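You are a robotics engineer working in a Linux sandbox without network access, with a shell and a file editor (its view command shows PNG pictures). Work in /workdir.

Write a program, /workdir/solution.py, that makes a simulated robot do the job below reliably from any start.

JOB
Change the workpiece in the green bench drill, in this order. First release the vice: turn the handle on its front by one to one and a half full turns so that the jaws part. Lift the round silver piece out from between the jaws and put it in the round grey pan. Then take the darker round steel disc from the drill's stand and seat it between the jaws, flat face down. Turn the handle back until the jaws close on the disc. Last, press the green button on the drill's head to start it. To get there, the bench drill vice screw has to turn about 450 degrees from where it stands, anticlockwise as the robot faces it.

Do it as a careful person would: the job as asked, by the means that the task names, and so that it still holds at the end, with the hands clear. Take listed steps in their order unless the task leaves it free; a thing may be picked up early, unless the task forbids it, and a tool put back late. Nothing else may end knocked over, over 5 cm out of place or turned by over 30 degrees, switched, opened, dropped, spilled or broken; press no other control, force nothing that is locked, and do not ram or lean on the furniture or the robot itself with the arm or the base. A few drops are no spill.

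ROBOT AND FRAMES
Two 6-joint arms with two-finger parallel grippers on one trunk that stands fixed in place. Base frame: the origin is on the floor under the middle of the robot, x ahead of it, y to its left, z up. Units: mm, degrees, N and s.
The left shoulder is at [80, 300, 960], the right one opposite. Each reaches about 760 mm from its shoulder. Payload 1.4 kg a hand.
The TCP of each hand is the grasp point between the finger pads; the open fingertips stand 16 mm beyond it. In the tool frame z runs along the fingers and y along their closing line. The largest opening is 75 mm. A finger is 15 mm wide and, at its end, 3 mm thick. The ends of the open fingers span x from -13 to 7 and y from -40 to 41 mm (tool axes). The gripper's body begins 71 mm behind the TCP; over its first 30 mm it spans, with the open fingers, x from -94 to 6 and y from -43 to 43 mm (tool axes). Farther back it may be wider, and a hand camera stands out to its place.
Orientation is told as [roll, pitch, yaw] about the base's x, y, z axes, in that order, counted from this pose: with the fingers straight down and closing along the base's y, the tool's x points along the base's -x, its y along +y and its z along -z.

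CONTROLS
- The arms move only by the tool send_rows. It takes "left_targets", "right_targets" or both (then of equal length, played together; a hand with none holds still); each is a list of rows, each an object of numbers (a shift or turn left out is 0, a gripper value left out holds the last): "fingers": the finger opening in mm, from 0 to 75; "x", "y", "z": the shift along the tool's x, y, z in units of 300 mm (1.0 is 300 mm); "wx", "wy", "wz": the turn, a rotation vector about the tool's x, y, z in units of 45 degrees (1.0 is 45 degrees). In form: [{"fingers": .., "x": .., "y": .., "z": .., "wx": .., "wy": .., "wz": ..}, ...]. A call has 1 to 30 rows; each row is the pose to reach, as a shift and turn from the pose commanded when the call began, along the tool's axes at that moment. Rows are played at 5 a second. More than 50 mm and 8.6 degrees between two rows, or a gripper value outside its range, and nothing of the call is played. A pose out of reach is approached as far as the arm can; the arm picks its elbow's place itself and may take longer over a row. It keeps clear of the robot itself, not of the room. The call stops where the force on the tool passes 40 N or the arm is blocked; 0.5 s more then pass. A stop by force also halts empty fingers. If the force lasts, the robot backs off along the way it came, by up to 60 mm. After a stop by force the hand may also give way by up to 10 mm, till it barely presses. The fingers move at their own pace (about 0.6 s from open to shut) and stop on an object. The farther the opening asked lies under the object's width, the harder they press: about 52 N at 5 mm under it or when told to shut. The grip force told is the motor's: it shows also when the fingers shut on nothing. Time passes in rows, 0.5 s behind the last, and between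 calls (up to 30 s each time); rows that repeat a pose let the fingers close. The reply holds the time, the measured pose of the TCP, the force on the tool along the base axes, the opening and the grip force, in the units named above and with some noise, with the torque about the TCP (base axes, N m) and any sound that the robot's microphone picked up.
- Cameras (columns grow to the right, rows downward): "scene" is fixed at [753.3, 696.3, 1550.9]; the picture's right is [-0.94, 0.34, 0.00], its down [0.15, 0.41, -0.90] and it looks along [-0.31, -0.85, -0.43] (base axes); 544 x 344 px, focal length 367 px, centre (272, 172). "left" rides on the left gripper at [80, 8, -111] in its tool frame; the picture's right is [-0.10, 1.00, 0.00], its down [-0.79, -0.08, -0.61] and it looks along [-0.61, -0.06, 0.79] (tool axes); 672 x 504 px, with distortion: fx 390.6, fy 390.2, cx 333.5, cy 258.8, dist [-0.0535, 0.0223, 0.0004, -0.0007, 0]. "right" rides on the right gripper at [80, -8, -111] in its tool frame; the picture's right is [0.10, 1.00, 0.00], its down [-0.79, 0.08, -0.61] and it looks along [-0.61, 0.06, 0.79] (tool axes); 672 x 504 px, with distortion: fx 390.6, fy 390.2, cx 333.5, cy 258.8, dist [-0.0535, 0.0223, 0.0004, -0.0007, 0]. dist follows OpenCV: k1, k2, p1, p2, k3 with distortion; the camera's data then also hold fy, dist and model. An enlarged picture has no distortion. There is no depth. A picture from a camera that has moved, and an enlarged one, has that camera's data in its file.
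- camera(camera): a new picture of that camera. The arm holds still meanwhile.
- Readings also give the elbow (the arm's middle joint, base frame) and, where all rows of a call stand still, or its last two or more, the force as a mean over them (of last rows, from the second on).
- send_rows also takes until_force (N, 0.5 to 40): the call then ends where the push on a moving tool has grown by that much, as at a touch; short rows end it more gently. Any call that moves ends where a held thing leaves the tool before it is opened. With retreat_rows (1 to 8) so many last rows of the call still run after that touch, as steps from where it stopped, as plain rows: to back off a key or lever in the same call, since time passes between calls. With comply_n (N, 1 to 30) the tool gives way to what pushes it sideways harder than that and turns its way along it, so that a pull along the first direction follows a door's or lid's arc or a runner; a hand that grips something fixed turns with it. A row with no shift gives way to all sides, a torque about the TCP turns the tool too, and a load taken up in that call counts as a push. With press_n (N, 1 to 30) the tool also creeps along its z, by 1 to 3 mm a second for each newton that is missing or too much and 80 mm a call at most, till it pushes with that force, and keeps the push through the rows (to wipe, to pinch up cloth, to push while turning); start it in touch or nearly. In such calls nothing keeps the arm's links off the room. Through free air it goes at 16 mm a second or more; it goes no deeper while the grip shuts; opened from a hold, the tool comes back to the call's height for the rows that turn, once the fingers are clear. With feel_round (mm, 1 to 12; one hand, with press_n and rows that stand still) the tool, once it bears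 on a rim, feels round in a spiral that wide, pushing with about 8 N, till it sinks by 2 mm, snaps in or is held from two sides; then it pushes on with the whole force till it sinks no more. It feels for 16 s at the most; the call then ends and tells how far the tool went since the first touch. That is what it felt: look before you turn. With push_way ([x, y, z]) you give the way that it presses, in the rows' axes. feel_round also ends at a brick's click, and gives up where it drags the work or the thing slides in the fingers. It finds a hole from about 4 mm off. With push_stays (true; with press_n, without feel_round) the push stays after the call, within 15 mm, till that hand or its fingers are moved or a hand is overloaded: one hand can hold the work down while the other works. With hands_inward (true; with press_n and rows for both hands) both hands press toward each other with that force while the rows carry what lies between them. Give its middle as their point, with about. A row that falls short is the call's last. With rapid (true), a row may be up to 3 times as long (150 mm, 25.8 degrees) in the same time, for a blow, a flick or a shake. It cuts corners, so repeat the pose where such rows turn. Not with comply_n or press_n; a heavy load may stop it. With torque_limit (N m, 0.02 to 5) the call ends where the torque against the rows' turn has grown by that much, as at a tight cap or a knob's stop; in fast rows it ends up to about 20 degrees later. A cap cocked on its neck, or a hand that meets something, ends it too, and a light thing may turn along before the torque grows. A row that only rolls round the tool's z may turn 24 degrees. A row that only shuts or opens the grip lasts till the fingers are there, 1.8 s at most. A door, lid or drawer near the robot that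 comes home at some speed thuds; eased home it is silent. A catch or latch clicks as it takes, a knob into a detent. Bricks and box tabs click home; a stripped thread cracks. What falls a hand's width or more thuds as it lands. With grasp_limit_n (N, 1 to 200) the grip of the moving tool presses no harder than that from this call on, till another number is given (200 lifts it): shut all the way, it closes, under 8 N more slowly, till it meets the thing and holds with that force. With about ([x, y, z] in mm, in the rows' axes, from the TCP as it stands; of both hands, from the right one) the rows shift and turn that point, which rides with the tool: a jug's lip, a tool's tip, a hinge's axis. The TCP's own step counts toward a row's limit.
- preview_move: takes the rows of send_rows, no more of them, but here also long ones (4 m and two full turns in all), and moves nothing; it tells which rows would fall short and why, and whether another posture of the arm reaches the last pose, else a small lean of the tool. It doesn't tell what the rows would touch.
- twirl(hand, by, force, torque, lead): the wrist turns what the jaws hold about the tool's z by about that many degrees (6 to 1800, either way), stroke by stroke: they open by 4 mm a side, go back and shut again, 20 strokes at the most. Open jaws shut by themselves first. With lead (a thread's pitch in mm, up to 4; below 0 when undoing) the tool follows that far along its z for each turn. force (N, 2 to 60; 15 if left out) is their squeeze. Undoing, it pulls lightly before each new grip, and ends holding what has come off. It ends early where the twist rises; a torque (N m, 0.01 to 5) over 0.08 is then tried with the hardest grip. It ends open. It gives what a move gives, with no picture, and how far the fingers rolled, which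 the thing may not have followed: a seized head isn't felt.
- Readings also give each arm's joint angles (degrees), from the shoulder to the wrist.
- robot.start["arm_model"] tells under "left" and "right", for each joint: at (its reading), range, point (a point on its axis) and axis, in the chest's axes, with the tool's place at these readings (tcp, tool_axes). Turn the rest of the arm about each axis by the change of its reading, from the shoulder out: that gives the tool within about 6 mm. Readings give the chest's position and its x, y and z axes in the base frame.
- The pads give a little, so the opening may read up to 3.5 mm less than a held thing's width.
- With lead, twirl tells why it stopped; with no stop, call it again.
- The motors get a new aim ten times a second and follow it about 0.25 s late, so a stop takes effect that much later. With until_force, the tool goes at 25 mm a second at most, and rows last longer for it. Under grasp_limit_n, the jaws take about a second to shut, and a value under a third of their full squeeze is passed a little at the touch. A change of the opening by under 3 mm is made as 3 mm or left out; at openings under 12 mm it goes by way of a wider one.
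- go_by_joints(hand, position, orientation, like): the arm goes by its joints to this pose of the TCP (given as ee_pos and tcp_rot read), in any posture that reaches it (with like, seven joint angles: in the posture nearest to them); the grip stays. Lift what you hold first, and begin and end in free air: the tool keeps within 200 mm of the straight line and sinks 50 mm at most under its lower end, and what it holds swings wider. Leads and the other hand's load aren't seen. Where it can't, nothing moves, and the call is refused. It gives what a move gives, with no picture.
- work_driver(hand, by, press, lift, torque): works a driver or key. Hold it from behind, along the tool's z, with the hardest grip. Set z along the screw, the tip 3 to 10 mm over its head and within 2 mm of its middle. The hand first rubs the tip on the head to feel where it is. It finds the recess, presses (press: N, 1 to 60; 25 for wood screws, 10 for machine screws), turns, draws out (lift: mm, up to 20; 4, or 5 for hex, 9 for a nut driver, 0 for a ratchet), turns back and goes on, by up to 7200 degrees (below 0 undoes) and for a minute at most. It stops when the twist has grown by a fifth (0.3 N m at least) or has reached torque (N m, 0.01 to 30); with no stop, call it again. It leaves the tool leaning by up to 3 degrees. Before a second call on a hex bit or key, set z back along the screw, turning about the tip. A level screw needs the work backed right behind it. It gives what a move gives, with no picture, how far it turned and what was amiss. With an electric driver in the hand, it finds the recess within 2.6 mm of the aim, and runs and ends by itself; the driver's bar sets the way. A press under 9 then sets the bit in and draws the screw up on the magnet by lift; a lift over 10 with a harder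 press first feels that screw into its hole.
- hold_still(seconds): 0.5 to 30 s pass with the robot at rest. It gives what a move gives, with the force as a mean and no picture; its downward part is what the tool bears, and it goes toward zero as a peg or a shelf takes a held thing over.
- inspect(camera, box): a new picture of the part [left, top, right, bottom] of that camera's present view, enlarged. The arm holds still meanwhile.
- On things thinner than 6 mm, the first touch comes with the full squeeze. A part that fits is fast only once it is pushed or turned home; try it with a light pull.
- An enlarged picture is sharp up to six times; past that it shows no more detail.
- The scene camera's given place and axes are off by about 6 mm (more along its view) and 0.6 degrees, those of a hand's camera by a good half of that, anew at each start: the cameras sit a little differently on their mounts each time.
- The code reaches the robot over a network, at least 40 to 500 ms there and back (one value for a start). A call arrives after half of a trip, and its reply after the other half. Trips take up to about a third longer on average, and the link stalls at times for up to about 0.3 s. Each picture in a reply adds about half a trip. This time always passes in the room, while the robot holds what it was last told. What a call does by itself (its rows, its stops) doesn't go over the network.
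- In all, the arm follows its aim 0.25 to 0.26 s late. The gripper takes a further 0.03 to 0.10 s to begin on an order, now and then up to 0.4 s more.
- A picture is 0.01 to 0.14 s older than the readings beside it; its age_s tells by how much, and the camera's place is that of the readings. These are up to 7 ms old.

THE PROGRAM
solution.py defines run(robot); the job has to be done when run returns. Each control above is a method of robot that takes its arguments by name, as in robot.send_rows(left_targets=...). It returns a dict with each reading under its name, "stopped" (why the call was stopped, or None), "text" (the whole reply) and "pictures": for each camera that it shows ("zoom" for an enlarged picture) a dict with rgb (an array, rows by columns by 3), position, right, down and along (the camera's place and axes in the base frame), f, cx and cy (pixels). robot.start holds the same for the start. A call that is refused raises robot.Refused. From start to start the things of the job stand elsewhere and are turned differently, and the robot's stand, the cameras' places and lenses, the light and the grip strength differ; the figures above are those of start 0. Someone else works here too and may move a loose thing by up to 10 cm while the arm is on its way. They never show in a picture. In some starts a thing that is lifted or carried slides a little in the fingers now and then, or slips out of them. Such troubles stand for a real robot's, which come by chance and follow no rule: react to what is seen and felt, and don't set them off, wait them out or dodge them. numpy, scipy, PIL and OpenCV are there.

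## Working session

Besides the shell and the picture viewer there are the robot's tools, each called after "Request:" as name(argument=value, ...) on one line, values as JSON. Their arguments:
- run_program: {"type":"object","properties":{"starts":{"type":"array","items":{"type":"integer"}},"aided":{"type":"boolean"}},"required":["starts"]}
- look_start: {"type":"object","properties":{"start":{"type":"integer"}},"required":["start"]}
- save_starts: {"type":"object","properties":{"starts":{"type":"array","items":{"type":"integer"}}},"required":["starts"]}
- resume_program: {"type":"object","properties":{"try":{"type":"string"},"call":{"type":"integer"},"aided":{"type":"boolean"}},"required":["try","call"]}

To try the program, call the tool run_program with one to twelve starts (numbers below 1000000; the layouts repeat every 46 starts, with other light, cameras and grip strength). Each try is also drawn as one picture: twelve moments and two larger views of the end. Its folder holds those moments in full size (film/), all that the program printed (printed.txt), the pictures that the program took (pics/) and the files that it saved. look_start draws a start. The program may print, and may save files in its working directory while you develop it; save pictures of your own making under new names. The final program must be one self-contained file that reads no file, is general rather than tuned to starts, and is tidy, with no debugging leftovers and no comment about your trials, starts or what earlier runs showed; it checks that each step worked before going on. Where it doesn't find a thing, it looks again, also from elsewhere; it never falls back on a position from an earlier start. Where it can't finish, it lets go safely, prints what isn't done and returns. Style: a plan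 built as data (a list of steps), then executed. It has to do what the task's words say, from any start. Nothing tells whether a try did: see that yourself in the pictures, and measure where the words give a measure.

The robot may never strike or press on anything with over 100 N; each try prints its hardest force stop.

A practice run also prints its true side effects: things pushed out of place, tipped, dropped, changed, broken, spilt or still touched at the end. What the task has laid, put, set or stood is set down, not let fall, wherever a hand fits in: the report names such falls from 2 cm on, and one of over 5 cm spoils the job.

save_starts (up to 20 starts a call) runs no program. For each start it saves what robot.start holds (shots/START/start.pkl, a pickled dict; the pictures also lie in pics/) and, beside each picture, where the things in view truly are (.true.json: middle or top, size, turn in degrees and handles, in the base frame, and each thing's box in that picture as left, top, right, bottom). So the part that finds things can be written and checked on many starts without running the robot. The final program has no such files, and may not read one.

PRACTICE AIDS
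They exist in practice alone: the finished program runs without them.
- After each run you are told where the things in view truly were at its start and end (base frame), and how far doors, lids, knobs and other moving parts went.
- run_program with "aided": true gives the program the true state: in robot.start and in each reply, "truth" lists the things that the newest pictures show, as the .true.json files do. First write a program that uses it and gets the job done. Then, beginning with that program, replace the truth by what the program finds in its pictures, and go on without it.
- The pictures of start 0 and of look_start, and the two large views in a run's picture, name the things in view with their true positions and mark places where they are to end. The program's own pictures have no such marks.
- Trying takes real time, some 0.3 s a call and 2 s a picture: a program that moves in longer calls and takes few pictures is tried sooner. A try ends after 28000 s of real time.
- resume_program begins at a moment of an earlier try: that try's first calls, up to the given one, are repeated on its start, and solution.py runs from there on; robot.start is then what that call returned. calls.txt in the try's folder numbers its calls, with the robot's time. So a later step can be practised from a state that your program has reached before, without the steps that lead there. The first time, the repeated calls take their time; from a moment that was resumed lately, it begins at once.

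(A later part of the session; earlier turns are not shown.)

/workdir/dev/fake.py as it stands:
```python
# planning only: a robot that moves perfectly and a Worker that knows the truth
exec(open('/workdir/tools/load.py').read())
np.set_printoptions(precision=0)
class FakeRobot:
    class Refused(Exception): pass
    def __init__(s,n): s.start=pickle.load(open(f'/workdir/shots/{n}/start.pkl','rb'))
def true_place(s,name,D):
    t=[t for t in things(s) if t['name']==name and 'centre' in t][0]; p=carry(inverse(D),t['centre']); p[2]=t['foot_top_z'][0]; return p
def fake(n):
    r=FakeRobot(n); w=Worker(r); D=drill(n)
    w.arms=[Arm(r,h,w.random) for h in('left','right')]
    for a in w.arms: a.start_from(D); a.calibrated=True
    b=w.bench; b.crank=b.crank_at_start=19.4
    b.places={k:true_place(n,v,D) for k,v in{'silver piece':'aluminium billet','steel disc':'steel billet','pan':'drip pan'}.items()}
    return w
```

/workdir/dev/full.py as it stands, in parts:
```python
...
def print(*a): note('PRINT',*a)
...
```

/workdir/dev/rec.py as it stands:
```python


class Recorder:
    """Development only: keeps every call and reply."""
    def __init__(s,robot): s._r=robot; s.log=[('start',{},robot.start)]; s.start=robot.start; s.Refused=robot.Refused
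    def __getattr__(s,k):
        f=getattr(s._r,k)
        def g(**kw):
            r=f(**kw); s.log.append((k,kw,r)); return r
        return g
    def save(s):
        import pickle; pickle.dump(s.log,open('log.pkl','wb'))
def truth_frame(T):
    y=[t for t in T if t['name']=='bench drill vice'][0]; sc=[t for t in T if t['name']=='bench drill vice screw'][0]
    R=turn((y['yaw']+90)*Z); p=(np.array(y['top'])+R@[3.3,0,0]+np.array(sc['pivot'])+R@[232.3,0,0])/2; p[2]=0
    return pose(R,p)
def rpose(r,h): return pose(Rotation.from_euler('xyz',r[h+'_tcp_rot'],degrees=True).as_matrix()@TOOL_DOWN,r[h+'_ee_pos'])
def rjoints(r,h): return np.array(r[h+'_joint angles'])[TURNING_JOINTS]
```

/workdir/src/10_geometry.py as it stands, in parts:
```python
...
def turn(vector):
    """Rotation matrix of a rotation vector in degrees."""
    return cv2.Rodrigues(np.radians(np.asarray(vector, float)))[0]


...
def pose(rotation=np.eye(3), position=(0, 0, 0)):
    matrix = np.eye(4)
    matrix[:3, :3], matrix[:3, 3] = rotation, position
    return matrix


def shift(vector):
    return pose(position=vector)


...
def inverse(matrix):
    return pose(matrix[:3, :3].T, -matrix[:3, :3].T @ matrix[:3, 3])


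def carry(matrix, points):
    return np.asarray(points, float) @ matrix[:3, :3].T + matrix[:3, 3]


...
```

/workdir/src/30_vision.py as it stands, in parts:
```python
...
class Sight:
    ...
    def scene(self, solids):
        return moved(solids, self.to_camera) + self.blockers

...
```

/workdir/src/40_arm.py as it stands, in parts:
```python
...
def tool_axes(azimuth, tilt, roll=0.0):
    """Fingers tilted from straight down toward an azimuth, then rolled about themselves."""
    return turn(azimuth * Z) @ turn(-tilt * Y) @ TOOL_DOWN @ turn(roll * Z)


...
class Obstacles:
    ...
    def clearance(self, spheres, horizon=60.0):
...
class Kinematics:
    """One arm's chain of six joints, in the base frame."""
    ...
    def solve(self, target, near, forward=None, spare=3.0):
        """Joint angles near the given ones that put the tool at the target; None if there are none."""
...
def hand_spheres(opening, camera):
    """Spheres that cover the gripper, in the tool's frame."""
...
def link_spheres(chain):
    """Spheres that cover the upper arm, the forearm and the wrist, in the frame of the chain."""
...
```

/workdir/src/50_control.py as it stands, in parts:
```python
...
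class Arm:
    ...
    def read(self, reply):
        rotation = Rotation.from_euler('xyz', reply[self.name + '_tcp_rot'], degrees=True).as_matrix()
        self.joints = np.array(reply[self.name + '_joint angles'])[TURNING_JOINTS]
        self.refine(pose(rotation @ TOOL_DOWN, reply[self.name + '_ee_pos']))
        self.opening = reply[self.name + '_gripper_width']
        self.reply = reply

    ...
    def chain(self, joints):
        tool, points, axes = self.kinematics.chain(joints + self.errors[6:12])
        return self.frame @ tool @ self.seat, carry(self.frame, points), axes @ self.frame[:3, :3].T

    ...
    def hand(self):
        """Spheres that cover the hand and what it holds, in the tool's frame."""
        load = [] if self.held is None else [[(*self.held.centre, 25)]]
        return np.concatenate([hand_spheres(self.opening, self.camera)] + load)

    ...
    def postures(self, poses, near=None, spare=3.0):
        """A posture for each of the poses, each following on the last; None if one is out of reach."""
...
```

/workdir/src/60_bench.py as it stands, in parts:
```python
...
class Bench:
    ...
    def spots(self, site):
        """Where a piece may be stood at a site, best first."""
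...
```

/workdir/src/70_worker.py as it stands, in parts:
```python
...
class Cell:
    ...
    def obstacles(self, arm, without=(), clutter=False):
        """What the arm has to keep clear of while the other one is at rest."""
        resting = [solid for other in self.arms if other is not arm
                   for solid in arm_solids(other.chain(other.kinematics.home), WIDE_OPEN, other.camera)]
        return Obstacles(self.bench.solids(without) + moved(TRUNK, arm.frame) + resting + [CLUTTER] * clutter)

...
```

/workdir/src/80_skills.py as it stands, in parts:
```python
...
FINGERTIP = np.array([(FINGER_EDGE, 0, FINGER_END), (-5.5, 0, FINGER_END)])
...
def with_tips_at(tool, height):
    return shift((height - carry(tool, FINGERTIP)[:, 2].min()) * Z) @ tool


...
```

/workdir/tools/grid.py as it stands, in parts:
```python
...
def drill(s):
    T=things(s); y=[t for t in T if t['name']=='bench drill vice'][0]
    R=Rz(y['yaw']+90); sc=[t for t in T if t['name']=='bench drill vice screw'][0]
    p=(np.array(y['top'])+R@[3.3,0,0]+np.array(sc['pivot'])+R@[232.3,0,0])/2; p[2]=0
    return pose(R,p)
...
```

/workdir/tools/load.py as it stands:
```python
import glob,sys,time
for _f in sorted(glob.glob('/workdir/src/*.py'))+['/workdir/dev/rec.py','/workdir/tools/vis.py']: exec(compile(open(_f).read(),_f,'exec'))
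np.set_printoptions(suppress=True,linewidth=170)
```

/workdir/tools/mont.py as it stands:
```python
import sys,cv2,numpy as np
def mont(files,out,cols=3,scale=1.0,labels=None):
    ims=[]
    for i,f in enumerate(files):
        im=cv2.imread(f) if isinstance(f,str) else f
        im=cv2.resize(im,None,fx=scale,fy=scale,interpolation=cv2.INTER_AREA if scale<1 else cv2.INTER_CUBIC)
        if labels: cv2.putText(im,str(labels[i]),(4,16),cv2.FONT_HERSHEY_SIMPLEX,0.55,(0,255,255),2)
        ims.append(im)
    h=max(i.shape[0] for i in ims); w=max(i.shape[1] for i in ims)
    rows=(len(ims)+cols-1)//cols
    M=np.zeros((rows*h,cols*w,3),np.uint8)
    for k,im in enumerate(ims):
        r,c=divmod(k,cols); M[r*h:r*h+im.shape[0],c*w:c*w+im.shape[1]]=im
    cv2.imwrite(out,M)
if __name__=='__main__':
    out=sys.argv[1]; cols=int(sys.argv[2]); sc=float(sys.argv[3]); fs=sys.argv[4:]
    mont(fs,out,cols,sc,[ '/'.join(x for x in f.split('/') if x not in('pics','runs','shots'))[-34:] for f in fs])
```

```bash
cd /workdir && cat > dev/plan3.py <<'EOF'
exec(open('/workdir/dev/fake.py').read())
for n in range(46):
    w=fake(n); b=w.bench; D=drill(n); sh=[carry(inverse(D),(80,y,960))[:2] for y in (300,-300)]
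    print(n,'yaw',round(np.degrees(np.arctan2(D[1,0],D[0,0]))),'disc',b.places['steel disc'][:2],'pan',b.places['pan'][:2],'silver',b.places['silver piece'][:2],'shoulders',*sh)
EOF
python dev/plan3.py; cat tools/vis.py | head -40
```

```text
0 yaw -20 disc [-323.  -28.] pan [-211. -126.] silver [-2. -0.] shoulders [-739.  133.] [-534. -430.]
1 yaw 25 disc [-356.   89.] pan [-228.  -85.] silver [ -2. -17.] shoulders [-491.  443.] [-745. -101.]
2 yaw -20 disc [-317.   51.] pan [-240. -139.] silver [-2. -0.] shoulders [-692.  151.] [-487. -413.]
3 yaw -20 disc [-236.  140.] pan [-225.  -88.] silver [-2. -0.] shoulders [-739.  133.] [-534. -430.]
4 yaw -20 disc [-247.   89.] pan [-224.  -70.] silver [-2. -0.] shoulders [-692.  151.] [-487. -413.]
5 yaw -20 disc [-237.   18.] pan [-181. -109.] silver [-2. -0.] shoulders [-675.  104.] [-470. -460.]
6 yaw -20 disc [-340.   92.] pan [-207.  -72.] silver [-2. -0.] shoulders [-739.  133.] [-534. -430.]
7 yaw -20 disc [-205.  143.] pan [-262.  -83.] silver [-2. -0.] shoulders [-804.  163.] [-598. -400.]
8 yaw 25 disc [-214.   46.] pan [-221.  -93.] silver [-1. -0.] shoulders [-461.  507.] [-715.  -37.]
9 yaw 25 disc [-204.   75.] pan [-266. -106.] silver [-1. -0.] shoulders [-461.  507.] [-715.  -37.]
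10 yaw 25 disc [-332.   35.] pan [-261.  -76.] silver [-1. -0.] shoulders [-461.  507.] [-715.  -37.]
11 yaw 25 disc [-216.   28.] pan [-227. -134.] silver [-1. -0.] shoulders [-461.  507.] [-715.  -37.]
12 yaw 25 disc [-324.   60.] pan [-270. -108.] silver [-1. -0.] shoulders [-461.  507.] [-715.  -37.]
13 yaw -20 disc [-292.   94.] pan [-268.  -93.] silver [-2. -0.] shoulders [-722.   86.] [-517. -477.]
14 yaw 25 disc [-338.    4.] pan [-256. -130.] silver [-1. 24.] shoulders [-491.  443.] [-745. -101.]
15 yaw -20 disc [-286.   92.] pan [-246. -132.] silver [-2. -0.] shoulders [-722.   86.] [-517. -477.]
16 yaw -20 disc [-335.   64.] pan [-265. -118.] silver [-2. -0.] shoulders [-786.  116.] [-581. -447.]
17 yaw 70 disc [-188.   71.] pan [-266. -115.] silver [-2. -0.] shoulders [-44. 621.] [-608.  415.]
18 yaw -20 disc [-330.   43.] pan [-238.  -84.] silver [-2. -0.] shoulders [-692.  151.] [-487. -413.]
19 yaw -20 disc [-340.   -6.] pan [-195.  -63.] silver [-2. -0.] shoulders [-769.   69.] [-564. -494.]
20 yaw 25 disc [-164.   79.] pan [-257. -103.] silver [-1. -0.] shoulders [-461.  507.] [-715.  -37.]
21 yaw -20 disc [-345.   57.] pan [-262. -139.] silver [-2. -0.] shoulders [-710.  198.] [-504. -366.]
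22 yaw -20 disc [-318.   98.] pan [-201.  -77.] silver [-2. -0.] shoulders [-739.  133.] [-534. -430.]
23 yaw 25 disc [-248.   56.] pan [-222. -114.] silver [-1. -0.] shoulders [-461.  507.] [-715.  -37.]
24 yaw -20 disc [-235.  125.] pan [-270. -106.] silver [-2. -0.] shoulders [-692.  151.] [-487. -413.]
25 yaw -20 disc [-331.   51.] pan [-247. -120.] silver [-2. -0.] shoulders [-786.  116.] [-581. -447.]
26 yaw -20 disc [-355.   73.] pan [-232. -138.] silver [-2. -0.] shoulders [-786.  116.] [-581. -447.]
27 yaw -20 disc [-330.   93.] pan [-266. -110.] silver [-0. 18.] shoulders [-722.   86.] [-517. -477.]
28 yaw -20 disc [-219.   66.] pan [-294.  -92.] silver [-2. -0.] shoulders [-757.  180.] [-551. -383.]
29 yaw 25 disc [-305.  -21.] pan [-200. -121.] silver [-1. -0.] shoulders [-461.  507.] [-715.  -37.]
30 yaw 70 disc [-174.   77.] pan [-276.  -91.] silver [-2. -0.] shoulders [-74. 557.] [-638.  351.]
31 yaw 70 disc [-171.   83.] pan [-247. -122.] silver [-2. -0.] shoulders [-104.  492.] [-668.  287.]
32 yaw -20 disc [-363.   63.] pan [-262. -103.] silver [-2. -0.] shoulders [-757.  180.] [-551. -383.]
33 yaw 25 disc [-207.   18.] pan [-224. -130.] silver [-1. -0.] shoulders [-461.  507.] [-715.  -37.]
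34 yaw -20 disc [-347.  -32.] pan [-201.  -59.] silver [-2. -0.] shoulders [-739.  133.] [-534. -430.]
35 yaw -20 disc [-302.   78.] pan [-252.  -81.] silver [-2. -0.] shoulders [-722.   86.] [-517. -477.]
36 yaw -20 disc [-312.   82.] pan [-240. -106.] silver [-2. -0.] shoulders [-739.  133.] [-534. -430.]
37 yaw -20 disc [-273.   99.] pan [-218. -119.] silver [-2. -0.] shoulders [-722.   86.] [-517. -477.]
38 yaw -20 disc [-300.   21.] pan [-238. -103.] silver [-2. -0.] shoulders [-739.  133.] [-534. -430.]
39 yaw -65 disc [-338.   95.] pan [-186.  -73.] silver [-1. -0.] shoulders [-719. -318.] [-175. -571.]
40 yaw -20 disc [-292.  -11.] pan [-252. -135.] silver [-2. -0.] shoulders [-786.  116.] [-581. -447.]
41 yaw -20 disc [-319.   80.] pan [-265.  -83.] silver [-2. -0.] shoulders [-739.  133.] [-534. -430.]
42 yaw -20 disc [-217.  101.] pan [-216. -102.] silver [-2. -0.] shoulders [-710.  198.] [-504. -366.]
43 yaw -20 disc [-303.  -10.] pan [-182.  -93.] silver [-2. -0.] shoulders [-739.  133.] [-534. -430.]
44 yaw -20 disc [-333.   25.] pan [-236.  -76.] silver [-2. -0.] shoulders [-739.  133.] [-534. -430.]
45 yaw -20 disc [-346.   -8.] pan [-235. -131.] silver [-2. -0.] shoulders [-786.  116.] [-581. -447.]
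import sys; sys.path.insert(0,'/workdir/tools')
from grid import loadpic,things,drill
from mont import mont
import pickle,glob,json
def draw(view,solids,wanted=lambda s:True,k=1.5,spacing=3):
    im=cv2.resize(np.clip(view.rgb[...,::-1],0,255).astype('u1'),None,fx=k,fy=k,interpolation=cv2.INTER_CUBIC)
    o=Outline(view,solids,wanted,spacing)
    for p,c in zip(o.pixels,o.contrast):
        cv2.circle(im,(int((p[0]*k-.5)*8),int((p[1]*k-.5)*8)),6,(0,0,255) if abs(c)==1 else (255,0,255) if c else (255,255,0),-1,cv2.LINE_AA,3)
    return im
```

```bash
cd /workdir && cat > dev/plan4.py <<'EOF'
exec(open('/workdir/dev/fake.py').read())
name='steel disc'
for n in [int(a) for a in sys.argv[1:]]:
    w=fake(n); b=w.bench; b.places['silver piece']=b.spots('pan')[0]; place=b.places[name]
    for turned in (400,450,490,530):
        b.crank=19.4+turned; res=[]
        for arm in w.arms:
            near=w.obstacles(arm,{name}); hand=hand_spheres(52,arm.camera)
            fine=np.r_[(hand[:,3]<5),np.zeros(11,bool)]
            for tilt,depth,off,az in itertools.product((30,42,48,52,56,60),(15.5,11,8),(5,14,20),range(-165,181,10)):
                axes=tool_axes(0,tilt); tips=np.array([ (16-off)*np.sin(np.radians(tilt)),0,20-depth])
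                g=with_tips_at(pose(axes,tips-axes@FINGERTIP.mean(0)),20-depth); t=pose(turn(az*Z),place)@g
                sp=np.c_[carry(t,hand[:,:3]),hand[:,3]]
                r=min(near.clearance(sp[hand[:,3]>=5])-3,3*near.clearance(sp[hand[:,3]<5])+3)
                if r>-6:
                    p=arm.postures([t],spare=4)
                    if p: res.append((round(min(r,near.clearance(link_spheres(arm.chain(p[0])))-3),1),arm.name[0],tilt,depth,off,az))
        print(n,place[:2],turned,[max([r for r in res if r[4]==o],default=None) for o in (5,14,20)],flush=True)
EOF
python dev/plan4.py 5 8 11 28 33 9 20
```

```text
5 [-237.   18.] 400 [None, (-3.3, 'l', 56, 8, 14, -85), (-2.9, 'l', 56, 8, 20, -75)]
5 [-237.   18.] 450 [None, None, None]
5 [-237.   18.] 490 [None, None, (-2.9, 'l', 56, 8, 20, -85)]
5 [-237.   18.] 530 [(-2.9, 'l', 56, 8, 5, -65), (1.1, 'l', 52, 8, 14, -65), (5.3, 'l', 52, 8, 20, -65)]
8 [-214.   46.] 400 [(-0.2, 'r', 56, 11, 5, -55), (4.1, 'r', 52, 15.5, 14, -65), (5.4, 'r', 52, 15.5, 20, -65)]
8 [-214.   46.] 450 [None, (-3.0, 'l', 56, 8, 14, -85), (1.3, 'l', 56, 8, 20, -85)]
8 [-214.   46.] 490 [(2.5, 'r', 56, 8, 5, -65), (3.5, 'r', 52, 8, 14, -65), (6.7, 'r', 52, 8, 20, -65)]
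8 [-214.   46.] 530 [(2.8, 'r', 56, 8, 5, -65), (6.6, 'r', 52, 11, 14, -65), (11.2, 'r', 52, 8, 20, -65)]
11 [-216.   28.] 400 [None, (-1.1, 'l', 56, 11, 14, -65), (-0.2, 'l', 56, 11, 20, -65)]
11 [-216.   28.] 450 [None, None, None]
11 [-216.   28.] 490 [None, None, (-4.9, 'r', 56, 8, 20, -65)]
11 [-216.   28.] 530 [None, (-2.0, 'r', 56, 11, 14, -65), (2.9, 'l', 56, 8, 20, -65)]
28 [-219.   66.] 400 [(8.7, 'l', 52, 8, 5, -75), (12.5, 'l', 48, 15.5, 14, -65), (16.1, 'l', 60, 11, 20, -55)]
28 [-219.   66.] 450 [(1.0, 'l', 56, 8, 5, -75), (7.2, 'l', 60, 8, 14, -65), (11.6, 'l', 60, 15.5, 20, -65)]
28 [-219.   66.] 490 [(11.5, 'l', 52, 8, 5, -65), (14.3, 'l', 48, 8, 14, -65), (17.2, 'l', 48, 8, 20, -65)]
28 [-219.   66.] 530 [(12.8, 'l', 48, 8, 5, -65), (17.4, 'l', 48, 8, 14, -65), (20.8, 'l', 48, 8, 20, -65)]
33 [-207.   18.] 400 [None, None, None]
33 [-207.   18.] 450 [None, None, None]
33 [-207.   18.] 490 [None, None, None]
33 [-207.   18.] 530 [None, None, None]
9 [-204.   75.] 400 [(11.9, 'r', 48, 15.5, 5, -65), (14.8, 'l', 48, 11, 14, -75), (17.4, 'l', 48, 8, 20, -75)]
9 [-204.   75.] 450 [(7.8, 'l', 52, 8, 5, -85), (9.6, 'l', 48, 8, 14, -85), (13.7, 'l', 48, 11, 20, -85)]
9 [-204.   75.] 490 [(14.3, 'r', 48, 8, 5, -65), (18.5, 'r', 48, 8, 14, -65), (21.4, 'r', 48, 8, 20, -65)]
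9 [-204.   75.] 530 [(16.9, 'r', 48, 11, 5, -65), (21.6, 'r', 48, 8, 14, -65), (21.6, 'r', 48, 8, 20, -65)]
20 [-164.   79.] 400 [(12.0, 'l', 52, 8, 5, -75), (15.7, 'l', 48, 11, 14, -85), (20.1, 'l', 48, 8, 20, -85)]
20 [-164.   79.] 450 [(12.0, 'l', 52, 8, 5, -75), (15.7, 'l', 48, 11, 14, -85), (20.1, 'l', 48, 8, 20, -85)]
20 [-164.   79.] 490 [(12.0, 'l', 52, 8, 5, -75), (15.7, 'l', 48, 11, 14, -85), (20.1, 'l', 48, 8, 20, -85)]
20 [-164.   79.] 530 [(12.0, 'l', 52, 8, 5, -75), (15.7, 'l', 48, 11, 14, -85), (20.1, 'l', 48, 8, 20, -85)]
```

```bash
cd /workdir && cat > dev/plan5.py <<'EOF'
exec(open('/workdir/dev/fake.py').read())
name='steel disc'
for n in [int(a) for a in sys.argv[1:]]:
    w=fake(n); b=w.bench; b.places['silver piece']=b.spots('pan')[0]; place=b.places[name]
    for turned in (440,470,500):
        b.crank=19.4+turned; res=[]
        for arm in w.arms:
            near=w.obstacles(arm,{name}); hand=hand_spheres(0,arm.camera)
            for tilt,side,az in itertools.product((40,50,56,62,66),(1,-1),range(-165,181,15)):
                axes=tool_axes(az,tilt,90*side); push=axes[:,0]; ahead=turn(az*Z)@X
                tips=place+12*ahead-28*push+5*Z
                t=pose(axes,tips-axes@FINGERTIP[0])
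                poses=[t,shift(45*push)@t,shift(90*push)@t]
                r=[]
                for q in poses:
                    sp=np.c_[carry(q,hand[:,:3]),hand[:,3]]
                    r.append(min(near.clearance(sp[hand[:,3]>=5])-3,3*near.clearance(sp[hand[:,3]<5])+3))
                if min(r)>0:
                    p=arm.postures(poses,spare=4)
                    if p: res.append((round(min(min(r),min(near.clearance(link_spheres(arm.chain(x)))-3 for x in p)),1),arm.name[0],tilt,side,az,tuple((place+82*push)[:2].round().astype(int).tolist())))
        print(n,place[:2],turned,[r for r in sorted(res,reverse=True) if r[0]>0][:7],flush=True)
EOF
python dev/plan5.py 5 8 11 33
```

```text
5 [-237.   18.] 440 [(12.4, 'r', 50, -1, 30, (-196, -53)), (12.4, 'l', 50, 1, 0, (-237, 100)), (12.4, 'l', 50, 1, -15, (-216, 98)), (12.4, 'l', 50, 1, -30, (-196, 89)), (12.4, 'l', 50, -1, 0, (-237, -64)), (12.4, 'l', 50, -1, -15, (-258, -61)), (12.4, 'l', 50, -1, -30, (-278, -53))]
5 [-237.   18.] 470 [(8.8, 'r', 56, -1, 30, (-196, -53)), (7.8, 'l', 56, -1, 15, (-216, -61)), (7.8, 'l', 56, -1, -45, (-295, -40)), (7.2, 'l', 56, -1, -60, (-308, -23)), (6.3, 'l', 56, 1, 0, (-237, 100)), (6.3, 'l', 56, -1, 0, (-237, -64)), (5.9, 'l', 56, -1, -75, (-316, -3))]
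5 [-237.   18.] 500 [(8.5, 'l', 56, -1, -60, (-308, -23)), (5.9, 'l', 56, -1, -75, (-316, -3)), (3.6, 'l', 56, -1, -45, (-295, -40))]
8 [-214.   46.] 440 [(12.4, 'r', 50, -1, -30, (-255, -25)), (12.4, 'r', 50, -1, -45, (-272, -12)), (12.4, 'l', 50, 1, -30, (-173, 117)), (12.4, 'l', 50, 1, -45, (-156, 104)), (12.4, 'l', 50, 1, -60, (-143, 87)), (12.4, 'l', 50, 1, -75, (-135, 67)), (12.4, 'l', 50, -1, -45, (-272, -12))]
8 [-214.   46.] 470 [(12.4, 'l', 50, 1, -75, (-135, 67)), (8.8, 'l', 56, 1, -60, (-143, 87)), (8.8, 'l', 56, 1, -75, (-135, 67)), (8.8, 'l', 56, -1, -60, (-285, 5)), (7.7, 'l', 50, 1, -60, (-143, 87)), (7.2, 'l', 56, 1, -45, (-156, 104)), (6.8, 'r', 56, -1, -45, (-272, -12))]
8 [-214.   46.] 500 [(12.4, 'l', 50, 1, -75, (-135, 67)), (12.4, 'l', 50, -1, -60, (-285, 5)), (8.8, 'l', 56, 1, -60, (-143, 87)), (8.8, 'l', 56, 1, -75, (-135, 67)), (8.8, 'l', 56, -1, -60, (-285, 5)), (8.8, 'l', 50, 1, -60, (-143, 87)), (6.3, 'r', 56, -1, -45, (-272, -12))]
11 [-216.   28.] 440 [(12.4, 'r', 50, -1, -45, (-274, -30)), (12.4, 'l', 50, 1, -60, (-145, 69)), (12.4, 'l', 50, -1, -60, (-287, -13)), (12.3, 'r', 50, -1, -30, (-257, -43)), (10.0, 'l', 50, -1, -45, (-274, -30)), (9.9, 'l', 50, 1, -45, (-158, 86)), (8.8, 'r', 56, -1, 15, (-194, -51))]
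11 [-216.   28.] 470 [(8.8, 'l', 56, 1, -75, (-136, 49)), (7.3, 'l', 56, -1, -60, (-287, -13)), (6.5, 'l', 56, 1, -60, (-145, 69)), (6.3, 'r', 56, -1, -45, (-274, -30)), (6.3, 'l', 56, -1, -45, (-274, -30)), (5.7, 'r', 56, -1, 15, (-194, -51)), (5.5, 'r', 56, 1, -15, (-194, 107))]
11 [-216.   28.] 500 [(8.8, 'l', 56, 1, -75, (-136, 49)), (7.1, 'l', 56, 1, -60, (-145, 69)), (6.1, 'l', 56, -1, -60, (-287, -13)), (1.2, 'l', 50, 1, -75, (-136, 49))]
33 [-207.   18.] 440 [(10.4, 'r', 50, -1, -45, (-265, -40)), (8.8, 'r', 56, -1, -30, (-248, -53)), (8.8, 'r', 56, -1, -45, (-265, -40)), (8.8, 'l', 56, 1, -60, (-136, 59)), (6.8, 'l', 56, -1, -60, (-278, -23)), (6.1, 'l', 56, -1, -45, (-265, -40)), (6.0, 'l', 56, 1, -45, (-149, 76))]
33 [-207.   18.] 470 [(6.1, 'r', 56, -1, 0, (-207, -64)), (4.8, 'r', 56, -1, -15, (-228, -61)), (4.8, 'r', 56, -1, -45, (-265, -40)), (4.8, 'l', 56, 1, -45, (-149, 76)), (4.8, 'l', 56, 1, -60, (-136, 59)), (4.8, 'l', 56, -1, -45, (-265, -40)), (4.8, 'l', 56, -1, -60, (-278, -23))]
33 [-207.   18.] 500 []
```

```bash
cd /workdir && python -c "
import json,glob
for t in json.load(open(glob.glob('shots/0/pics/*scene.true.json')[0])): print(t)
" | cut -c1-600; cat runs/012_start0/printed.txt | tail -20 | cut -c1-300
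```

```text
time_s
things
```

```bash
cd /workdir && python -c "
import json,glob
for t in json.load(open(glob.glob('shots/0/pics/*scene.true.json')[0]))['things']: print(t)
" | cut -c1-700
```

```text
{'name': 'bench drill vice screw', 'centre': [522.0, -3.0, 908.0], 'handles': [[489.0, 22.0, 941.0]], 'moves': 'turns', 'axis': [0.94, -0.34, 0.0], 'pivot': [511.0, 1.0, 906.0], 'now': 450.0, 'shut_open': [-2700.0, 4095.0], 'box': [247, 263, 281, 286]}
{'name': 'aluminium billet', 'centre': [727.0, -78.0, 924.0], 'size': [40.0, 40.0, 29.0], 'yaw': -180.0, 'tilt': 0, 'foot_top_z': [910.0, 939.0], 'box': [165, 259, 181, 277]}
{'name': 'drip pan', 'top': [488.0, -125.0, 774.0], 'size': [93.0, 93.0], 'yaw': -108.0}
{'name': 'steel billet', 'centre': [416.0, 6.0, 780.0], 'size': [40.0, 40.0, 20.0], 'yaw': -53.0, 'tilt': 0, 'foot_top_z': [770.0, 790.0], 'box': [288, 297, 302, 312]}
{'name': 'bench drill vice', 'top': [726.0, -77.0, 910.0], 'size': [82.0, 48.0], 'yaw': -110.0}
{'name': 'bench drill start button', 'centre': [683.0, -38.0, 1240.0], 'handles': [[677.0, -36.0, 1240.0]], 'moves': 'slides', 'axis': [0.94, -0.34, 0.0], 'now': -0.0, 'shut_open': [0.0, 4.0], 'box': [180, 153, 187, 164]}
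{'name': 'drip pan', 'centre': [488.0, -125.0, 790.0], 'size': [140.0, 136.0, 40.0], 'yaw': -108.0, 'tilt': 0, 'foot_top_z': [770.0, 810.0], 'box': [240, 257, 280, 298]}
{'name': 'bench drill vice jaw', 'centre': [636.0, -45.0, 908.0], 'moves': 'slides', 'axis': [0.94, -0.34, 0.0], 'now': 5.0, 'shut_open': [-30.0, 46.0], 'box': [176, 253, 241, 294]}
{'name': 'bench drill spindle', 'centre': [729.0, -79.0, 1093.0], 'moves': 'turns', 'axis': [0.0, 0.0, -1.0], 'pivot': [729.0, -79.0, 1070.0], 'now': 0.0, 'shut_open': [0.0, 360.0], 'box': [155, 202, 174, 244]}
```

```bash
cd /workdir && cat dev/fric3.py | head -40; cat > dev/fric4.py <<'EOF'
exec(open('/workdir/tools/load.py').read())
np.set_printoptions(precision=2)
S=[pickle.load(open(f'/workdir/shots/{n}/start.pkl','rb')) for n in range(0,46,3)]
for h in('left','right'):
    P=np.array([s[h+'_ee_pos']+s[h+'_tcp_rot'] for s in S]); print(h,P.mean(0),P.std(0))
st=S[0]
def track(run,h,st):
    log=pickle.load(open(glob.glob(f'/workdir/runs/{run}*/log.pkl')[0],'rb')); K=Kinematics(st,h); C=rpose(st,h); out=[]; a=rjoints(st,h)
    for n,(k,kw,r) in enumerate(log,1):
        if k!='send_rows' or h+'_targets' not in kw: continue
        row=kw[h+'_targets'][-1]; g=lambda *n:np.array([row.get(x,0) for x in n])
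        C=C@pose(turn(45*g('wx','wy','wz')),300*g('x','y','z'))
        q=K.solve(rpose(r,h),rjoints(r,h),spare=-10); a0=a; a=K.solve(C,q,spare=-10)
        if a is None: a=a0; continue
        T,p,ax=K.chain(q); tau=(np.cross(ax,T[:3,3]-p)@r[h+'_contact_force'])/1000+ax@r[h+'_torque']
        out.append((n,q,a,tau,a-a0))
    return out
for h in('left','right'):
    o=track('012',h,st); dq=np.array([x[1]-x[2] for x in o]); tau=np.array([x[3] for x in o])
    for j in range(6):
        A=np.c_[np.radians(dq[:,j]),np.ones(len(o))]; c=np.linalg.lstsq(A,tau[:,j],rcond=None)[0]
        print(h,j,'k',c,'res',np.std(tau[:,j]-A@c).round(2),'tau sd',tau[:,j].std().round(2),'dq mean/sd',dq[:,j].mean().round(2),dq[:,j].std().round(2))
for x in o[8:60]: print(x[0],x[1].round(),'q-a',x[1]-x[2],'tau',x[3],'move',x[4].round(1))
EOF
python dev/fric4.py
```

```text
__name__='x'; exec(open('dev/fric2.py').read())
np.set_printoptions(precision=2,formatter={'float':lambda x:f'{x:5.2f}'})
for d in data(sys.argv[1]):
    if d['h']==sys.argv[2] and d['n']>=int(sys.argv[3]) and d['n']<=int(sys.argv[4]):
        A=d['A']; s=slice(1,4)
        print(d['n'],len(A)-1,'q',d['q'][s].round(),'dA',(A[-1]-A[0])[s],'last',(A[-1]-A[-2])[s],'dq',(d['q']-d['q0'])[s],'e',(A[-1]-d['q'])[s],'tau',d['tau'][s])
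left [397.69 298.71 885.31  -0.22  -0.22  -0.41] [0.63 2.03 1.22 0.32 0.18 0.26]
right [ 396.69 -299.68  884.38   -0.12    0.09    0.43] [1.68 1.26 0.99 0.28 0.37 0.22]
left 0 k [68.39 -0.16] res 0.44 tau sd 0.53 dq mean/sd 0.13 0.25
left 1 k [53.31 -0.22] res 0.76 tau sd 0.99 dq mean/sd -0.26 0.68
left 2 k [82.6   0.11] res 0.74 tau sd 1.0 dq mean/sd -0.2 0.46
left 3 k [-10.65   0.03] res 0.66 tau sd 0.67 dq mean/sd 0.33 0.66
left 4 k [-3.44  0.16] res 0.39 tau sd 0.39 dq mean/sd 0.25 0.51
left 5 k [6.18 0.  ] res 0.1 tau sd 0.11 dq mean/sd 0.06 0.43
right 0 k [12.41 -0.03] res 0.35 tau sd 0.36 dq mean/sd -0.11 0.14
right 1 k [9.53 0.29] res 1.17 tau sd 1.17 dq mean/sd 0.25 0.78
right 2 k [70.54 -0.08] res 1.48 tau sd 1.75 dq mean/sd 0.12 0.75
right 3 k [-19.93   0.13] res 1.45 tau sd 1.48 dq mean/sd 0.27 0.84
right 4 k [11.88  0.01] res 0.13 tau sd 0.14 dq mean/sd -0.04 0.27
right 5 k [3.59 0.  ] res 0.09 tau sd 0.1 dq mean/sd -0.01 0.31
69 [ 15.  55.  70. -23.  79.   1.] q-a [-0.01 -0.66 -0.43  0.24  0.09  0.31] tau [-0.45 -0.45  0.16  0.06  0.06 -0.01] move [-0.3  0.5  0.7 -0.2 -0.9 -0.9]
70 [ 15.  55.  70. -24.  80.   1.] q-a [ 0.   -1.11 -0.87  0.42  0.2   0.32] tau [-0.3  -1.8  -0.47 -0.21 -0.03  0.02] move [ 0.   0.9  0.6 -1.5  0.  -0. ]
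71 [ 15.  55.  70. -25.  79.   0.] q-a [-0.04 -1.06 -0.7  -0.08  0.06  0.26] tau [ 0.57 -1.24  0.03  0.07 -0.26  0.15] move [ 0. -0.  0. -0.  0. -0.]
72 [ 15.  54.  68. -17.  80.   0.] q-a [0.04 1.59 0.75 0.78 0.12 0.22] tau [-0.89  1.8   1.53  0.73  0.19 -0.02] move [-0.  -4.  -3.7  6.7 -0.   0. ]
73 [ 14.  36.  85. -17.  78.   0.] q-a [ 0.1   1.6  -0.47  0.68  0.05  0.04] tau [-0.12  0.98 -0.51 -0.39  0.22 -0.05] move [ -1.2 -17.9  17.9   0.9  -1.1  -0.2]
75 [ 24.  29.  92. -16.  89.   2.] q-a [-0.18  1.15  0.04  1.24 -0.18 -0.3 ] tau [-0.21  0.88 -0.86 -0.53  0.06 -0.05] move [10.2 -6.3  6.9 -0.5 10.7  2.3]
77 [ 24.  28.  95. -24.  88.   2.] q-a [-0.16  1.2  -0.1   2.18  0.27 -0.29] tau [-1.01  2.32  1.08  0.54  0.32 -0.14] move [ 0.2 -0.7  3.4 -8.3 -0.9  0.4]
78 [ 24.  34. 101. -37.  88.   3.] q-a [-0.22 -0.16 -0.05  1.64 -0.16 -0.28] tau [-0.07 -0.51 -0.13 -0.06  0.04 -0.05] move [  0.1   7.4   5.9 -12.3   0.2   0. ]
79 [ 25.  35. 101. -37.  89.   2.] q-a [-0.15 -0.22 -0.36  2.04 -0.07  0.02] tau [ 0.24 -0.34 -1.07 -0.37 -0.06  0.01] move [ 0.   0.2  0.5 -0.6  1.1 -0.6]
80 [ 25.  35. 102. -39.  89.   2.] q-a [-0.13 -0.3  -0.16  1.93 -0.15  0.  ] tau [-0.08  0.17  0.23  0.13  0.01  0.  ] move [ 0.   1.   0.5 -1.5  0.   0. ]
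81 [ 25.  35. 102. -39.  89.   2.] q-a [-0.12 -0.26 -0.23  1.34 -0.13  0.01] tau [ 0.02 -0.49 -0.23 -0.06 -0.03 -0.02] move [-0.  0. -0.  0.  0. -0.]
82 [ 25.  28.  96. -27.  89.   2.] q-a [-0.04  0.89  0.58 -0.72 -0.03  0.05] tau [-0.04  0.98  0.91  0.4  -0.01 -0.  ] move [-0.1 -8.6 -7.  14.6 -0.1 -0. ]
83 [28. 17. 78. 40. 95.  8.] q-a [-0.18  0.3   1.13 -0.88 -0.06 -0.4 ] tau [-0.24  1.3   2.04  1.25  0.03 -0.13] move [  3.8 -10.5 -18.1  66.3   6.    6.6]
85 [ 0. 27. 94. 59. 90. -0.] q-a [ 0.05 -0.27 -0.03 -0.53  0.31  0.12] tau [ 0.27  0.05  0.47  0.34 -0.14  0.11] move [-28.2  10.2  17.1  19.2  -6.   -9. ]
87 [28. 19. 75. 41. 94.  8.] q-a [-0.35  0.91 -0.04  0.41 -0.23 -0.38] tau [ 0.02  0.89  1.53  1.05 -0.03 -0.12] move [ 27.7  -8.6 -18.9 -19.1   5.5   8.7]
89 [21. 46. 38. 52. 89.  3.] q-a [ 0.17 -0.29  0.06 -0.57  0.51  0.22] tau [ 0.15  2.04  3.61  3.55 -0.04  0.04] move [ -7.4  27.7 -37.6  11.8  -5.8  -5.5]
91 [39. 36. 65. 65. 88.  2.] q-a [-0.17  0.86 -0.81  0.08  0.28  0.41] tau [-0.92 -1.08 -2.47 -2.02  0.35 -0.08] move [ 18.5 -11.3  28.8  12.7  -0.7  -1.7]
93 [ 0. 27. 93. 59. 90. -0.] q-a [-0.02  0.95 -0.56  0.08 -0.16  0.08] tau [ 0.12  0.15  0.16  0.08 -0.08 -0.01] move [-38.9  -8.6  27.7  -5.8   2.1  -1.7]
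97 [ 14.  27.  78.  74.  73. -83.] q-a [-0.25  0.23  0.44 -0.41  0.25  0.19] tau [-0.18  0.02 -0.68 -0.69  0.13 -0.05] move [ 14.4   0.3 -16.   15.6 -17.3 -82.9]
99 [ 0. 27. 94. 59. 90. -1.] q-a [-0.01 -0.17 -0.23  0.02 -0.49 -0.64] tau [ 0.43 -0.69 -0.91 -0.32 -0.25 -0.01] move [-14.3   0.5  16.  -15.4  17.4  83.4]
107 [ 27.  50.  36.  45. 102.  13.] q-a [-0.34 -0.25  2.03 -1.3  -0.36 -0.57] tau [ 0.23  0.03 -0.73 -1.01 -0.05  0.04] move [ 27.2  23.3 -60.3 -13.   12.4  13.6]
108 [ 27.  50.  36.  45. 102.  13.] q-a [-0.22 -0.2   2.02 -1.32 -0.25 -0.56] tau [ 0.27  0.62  0.19 -0.15 -0.09  0.  ] move [ 0.  0. -0.  0.  0.  0.]
110 [ 27.  50.  33.  46. 102.  14.] q-a [-0.22 -0.46  1.01 -0.49 -0.08 -0.4 ] tau [ 0.01  1.    1.23  1.06  0.   -0.14] move [ 0.1  0.4 -1.2  0.4 -0.3  0.5]
111 [ 27.  50.  36.  45. 103.  14.] q-a [-0.27 -0.94  1.76 -0.63 -0.21  0.19] tau [-0.3   1.98  3.12  2.95  0.11 -0.09] move [ 0.   0.4  1.7 -1.5  0.3 -0.7]
112 [ 27.  51.  33.  47. 102.  14.] q-a [-0.25 -1.14  0.87 -0.68 -0.05  0.35] tau [-0.42  1.49  2.38  2.36  0.17 -0.1 ] move [ 0.   0.7 -2.5  1.9 -0.4 -0.1]
113 [ 27.  50.  35.  45. 103.  14.] q-a [-0.16 -0.03  0.12 -0.08 -0.11  0.43] tau [-0.03 -0.57 -1.16 -1.23 -0.06  0.11] move [-0.  -1.2  2.8 -1.8  0.4 -0.2]
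114 [ 27.  47.  58.  27. 103.  14.] q-a [-0.18  0.99 -0.9   0.97 -0.13  0.35] tau [ 0.1  -0.27 -1.35 -1.22 -0.12  0.14] move [  0.1  -4.6  24.2 -19.7   0.    0.1]
115 [ 27.  46.  59.  26. 102.  13.] q-a [-0.11  1.21 -0.74  0.74  0.07  0.25] tau [ 0.15 -0.87 -2.89 -2.46 -0.19  0.14] move [-0.2 -1.1  0.7 -0.6 -0.9 -0.2]
116 [ 27.  46.  59.  26. 102.  13.] q-a [-0.32  1.01  0.04 -0.23 -0.66 -0.24] tau [-0.08  1.19  0.91  0.37 -0.04  0.02] move [ 0.3 -0.2 -0.6  0.9  1.1  0.7]
117 [ 27.  46.  59.  26. 103.  14.] q-a [-0.21  0.95 -0.1   0.17 -0.21 -0.12] tau [ 0.03 -0.73 -1.99 -1.67 -0.14  0.12] move [ 0.  0. -0.  0.  0. -0.]
118 [ 27.  46.  57.  28. 103.  14.] q-a [-0.2   0.95  1.08 -0.09 -0.12 -0.12] tau [ 0.21  1.83  1.76  0.96 -0.06 -0.01] move [-0.   0.1 -2.6  2.5 -0.  -0. ]
119 [ 27.  49.  36.  46. 103.  14.] q-a [-0.17 -0.6   1.3   0.22 -0.01 -0.  ] tau [-0.63  3.37  4.55  3.98  0.25 -0.24] move [ -0.2   4.9 -21.   17.   -0.1  -0.1]
121 [ 33.  21. 109.  11. 129.  40.] q-a [-0.14  1.19 -0.43  1.27 -0.69 -0.4 ] tau [ 0.27 -0.12 -1.37 -0.86 -0.25  0.12] move [  5.6 -29.7  74.  -35.3  27.1  26.4]
```

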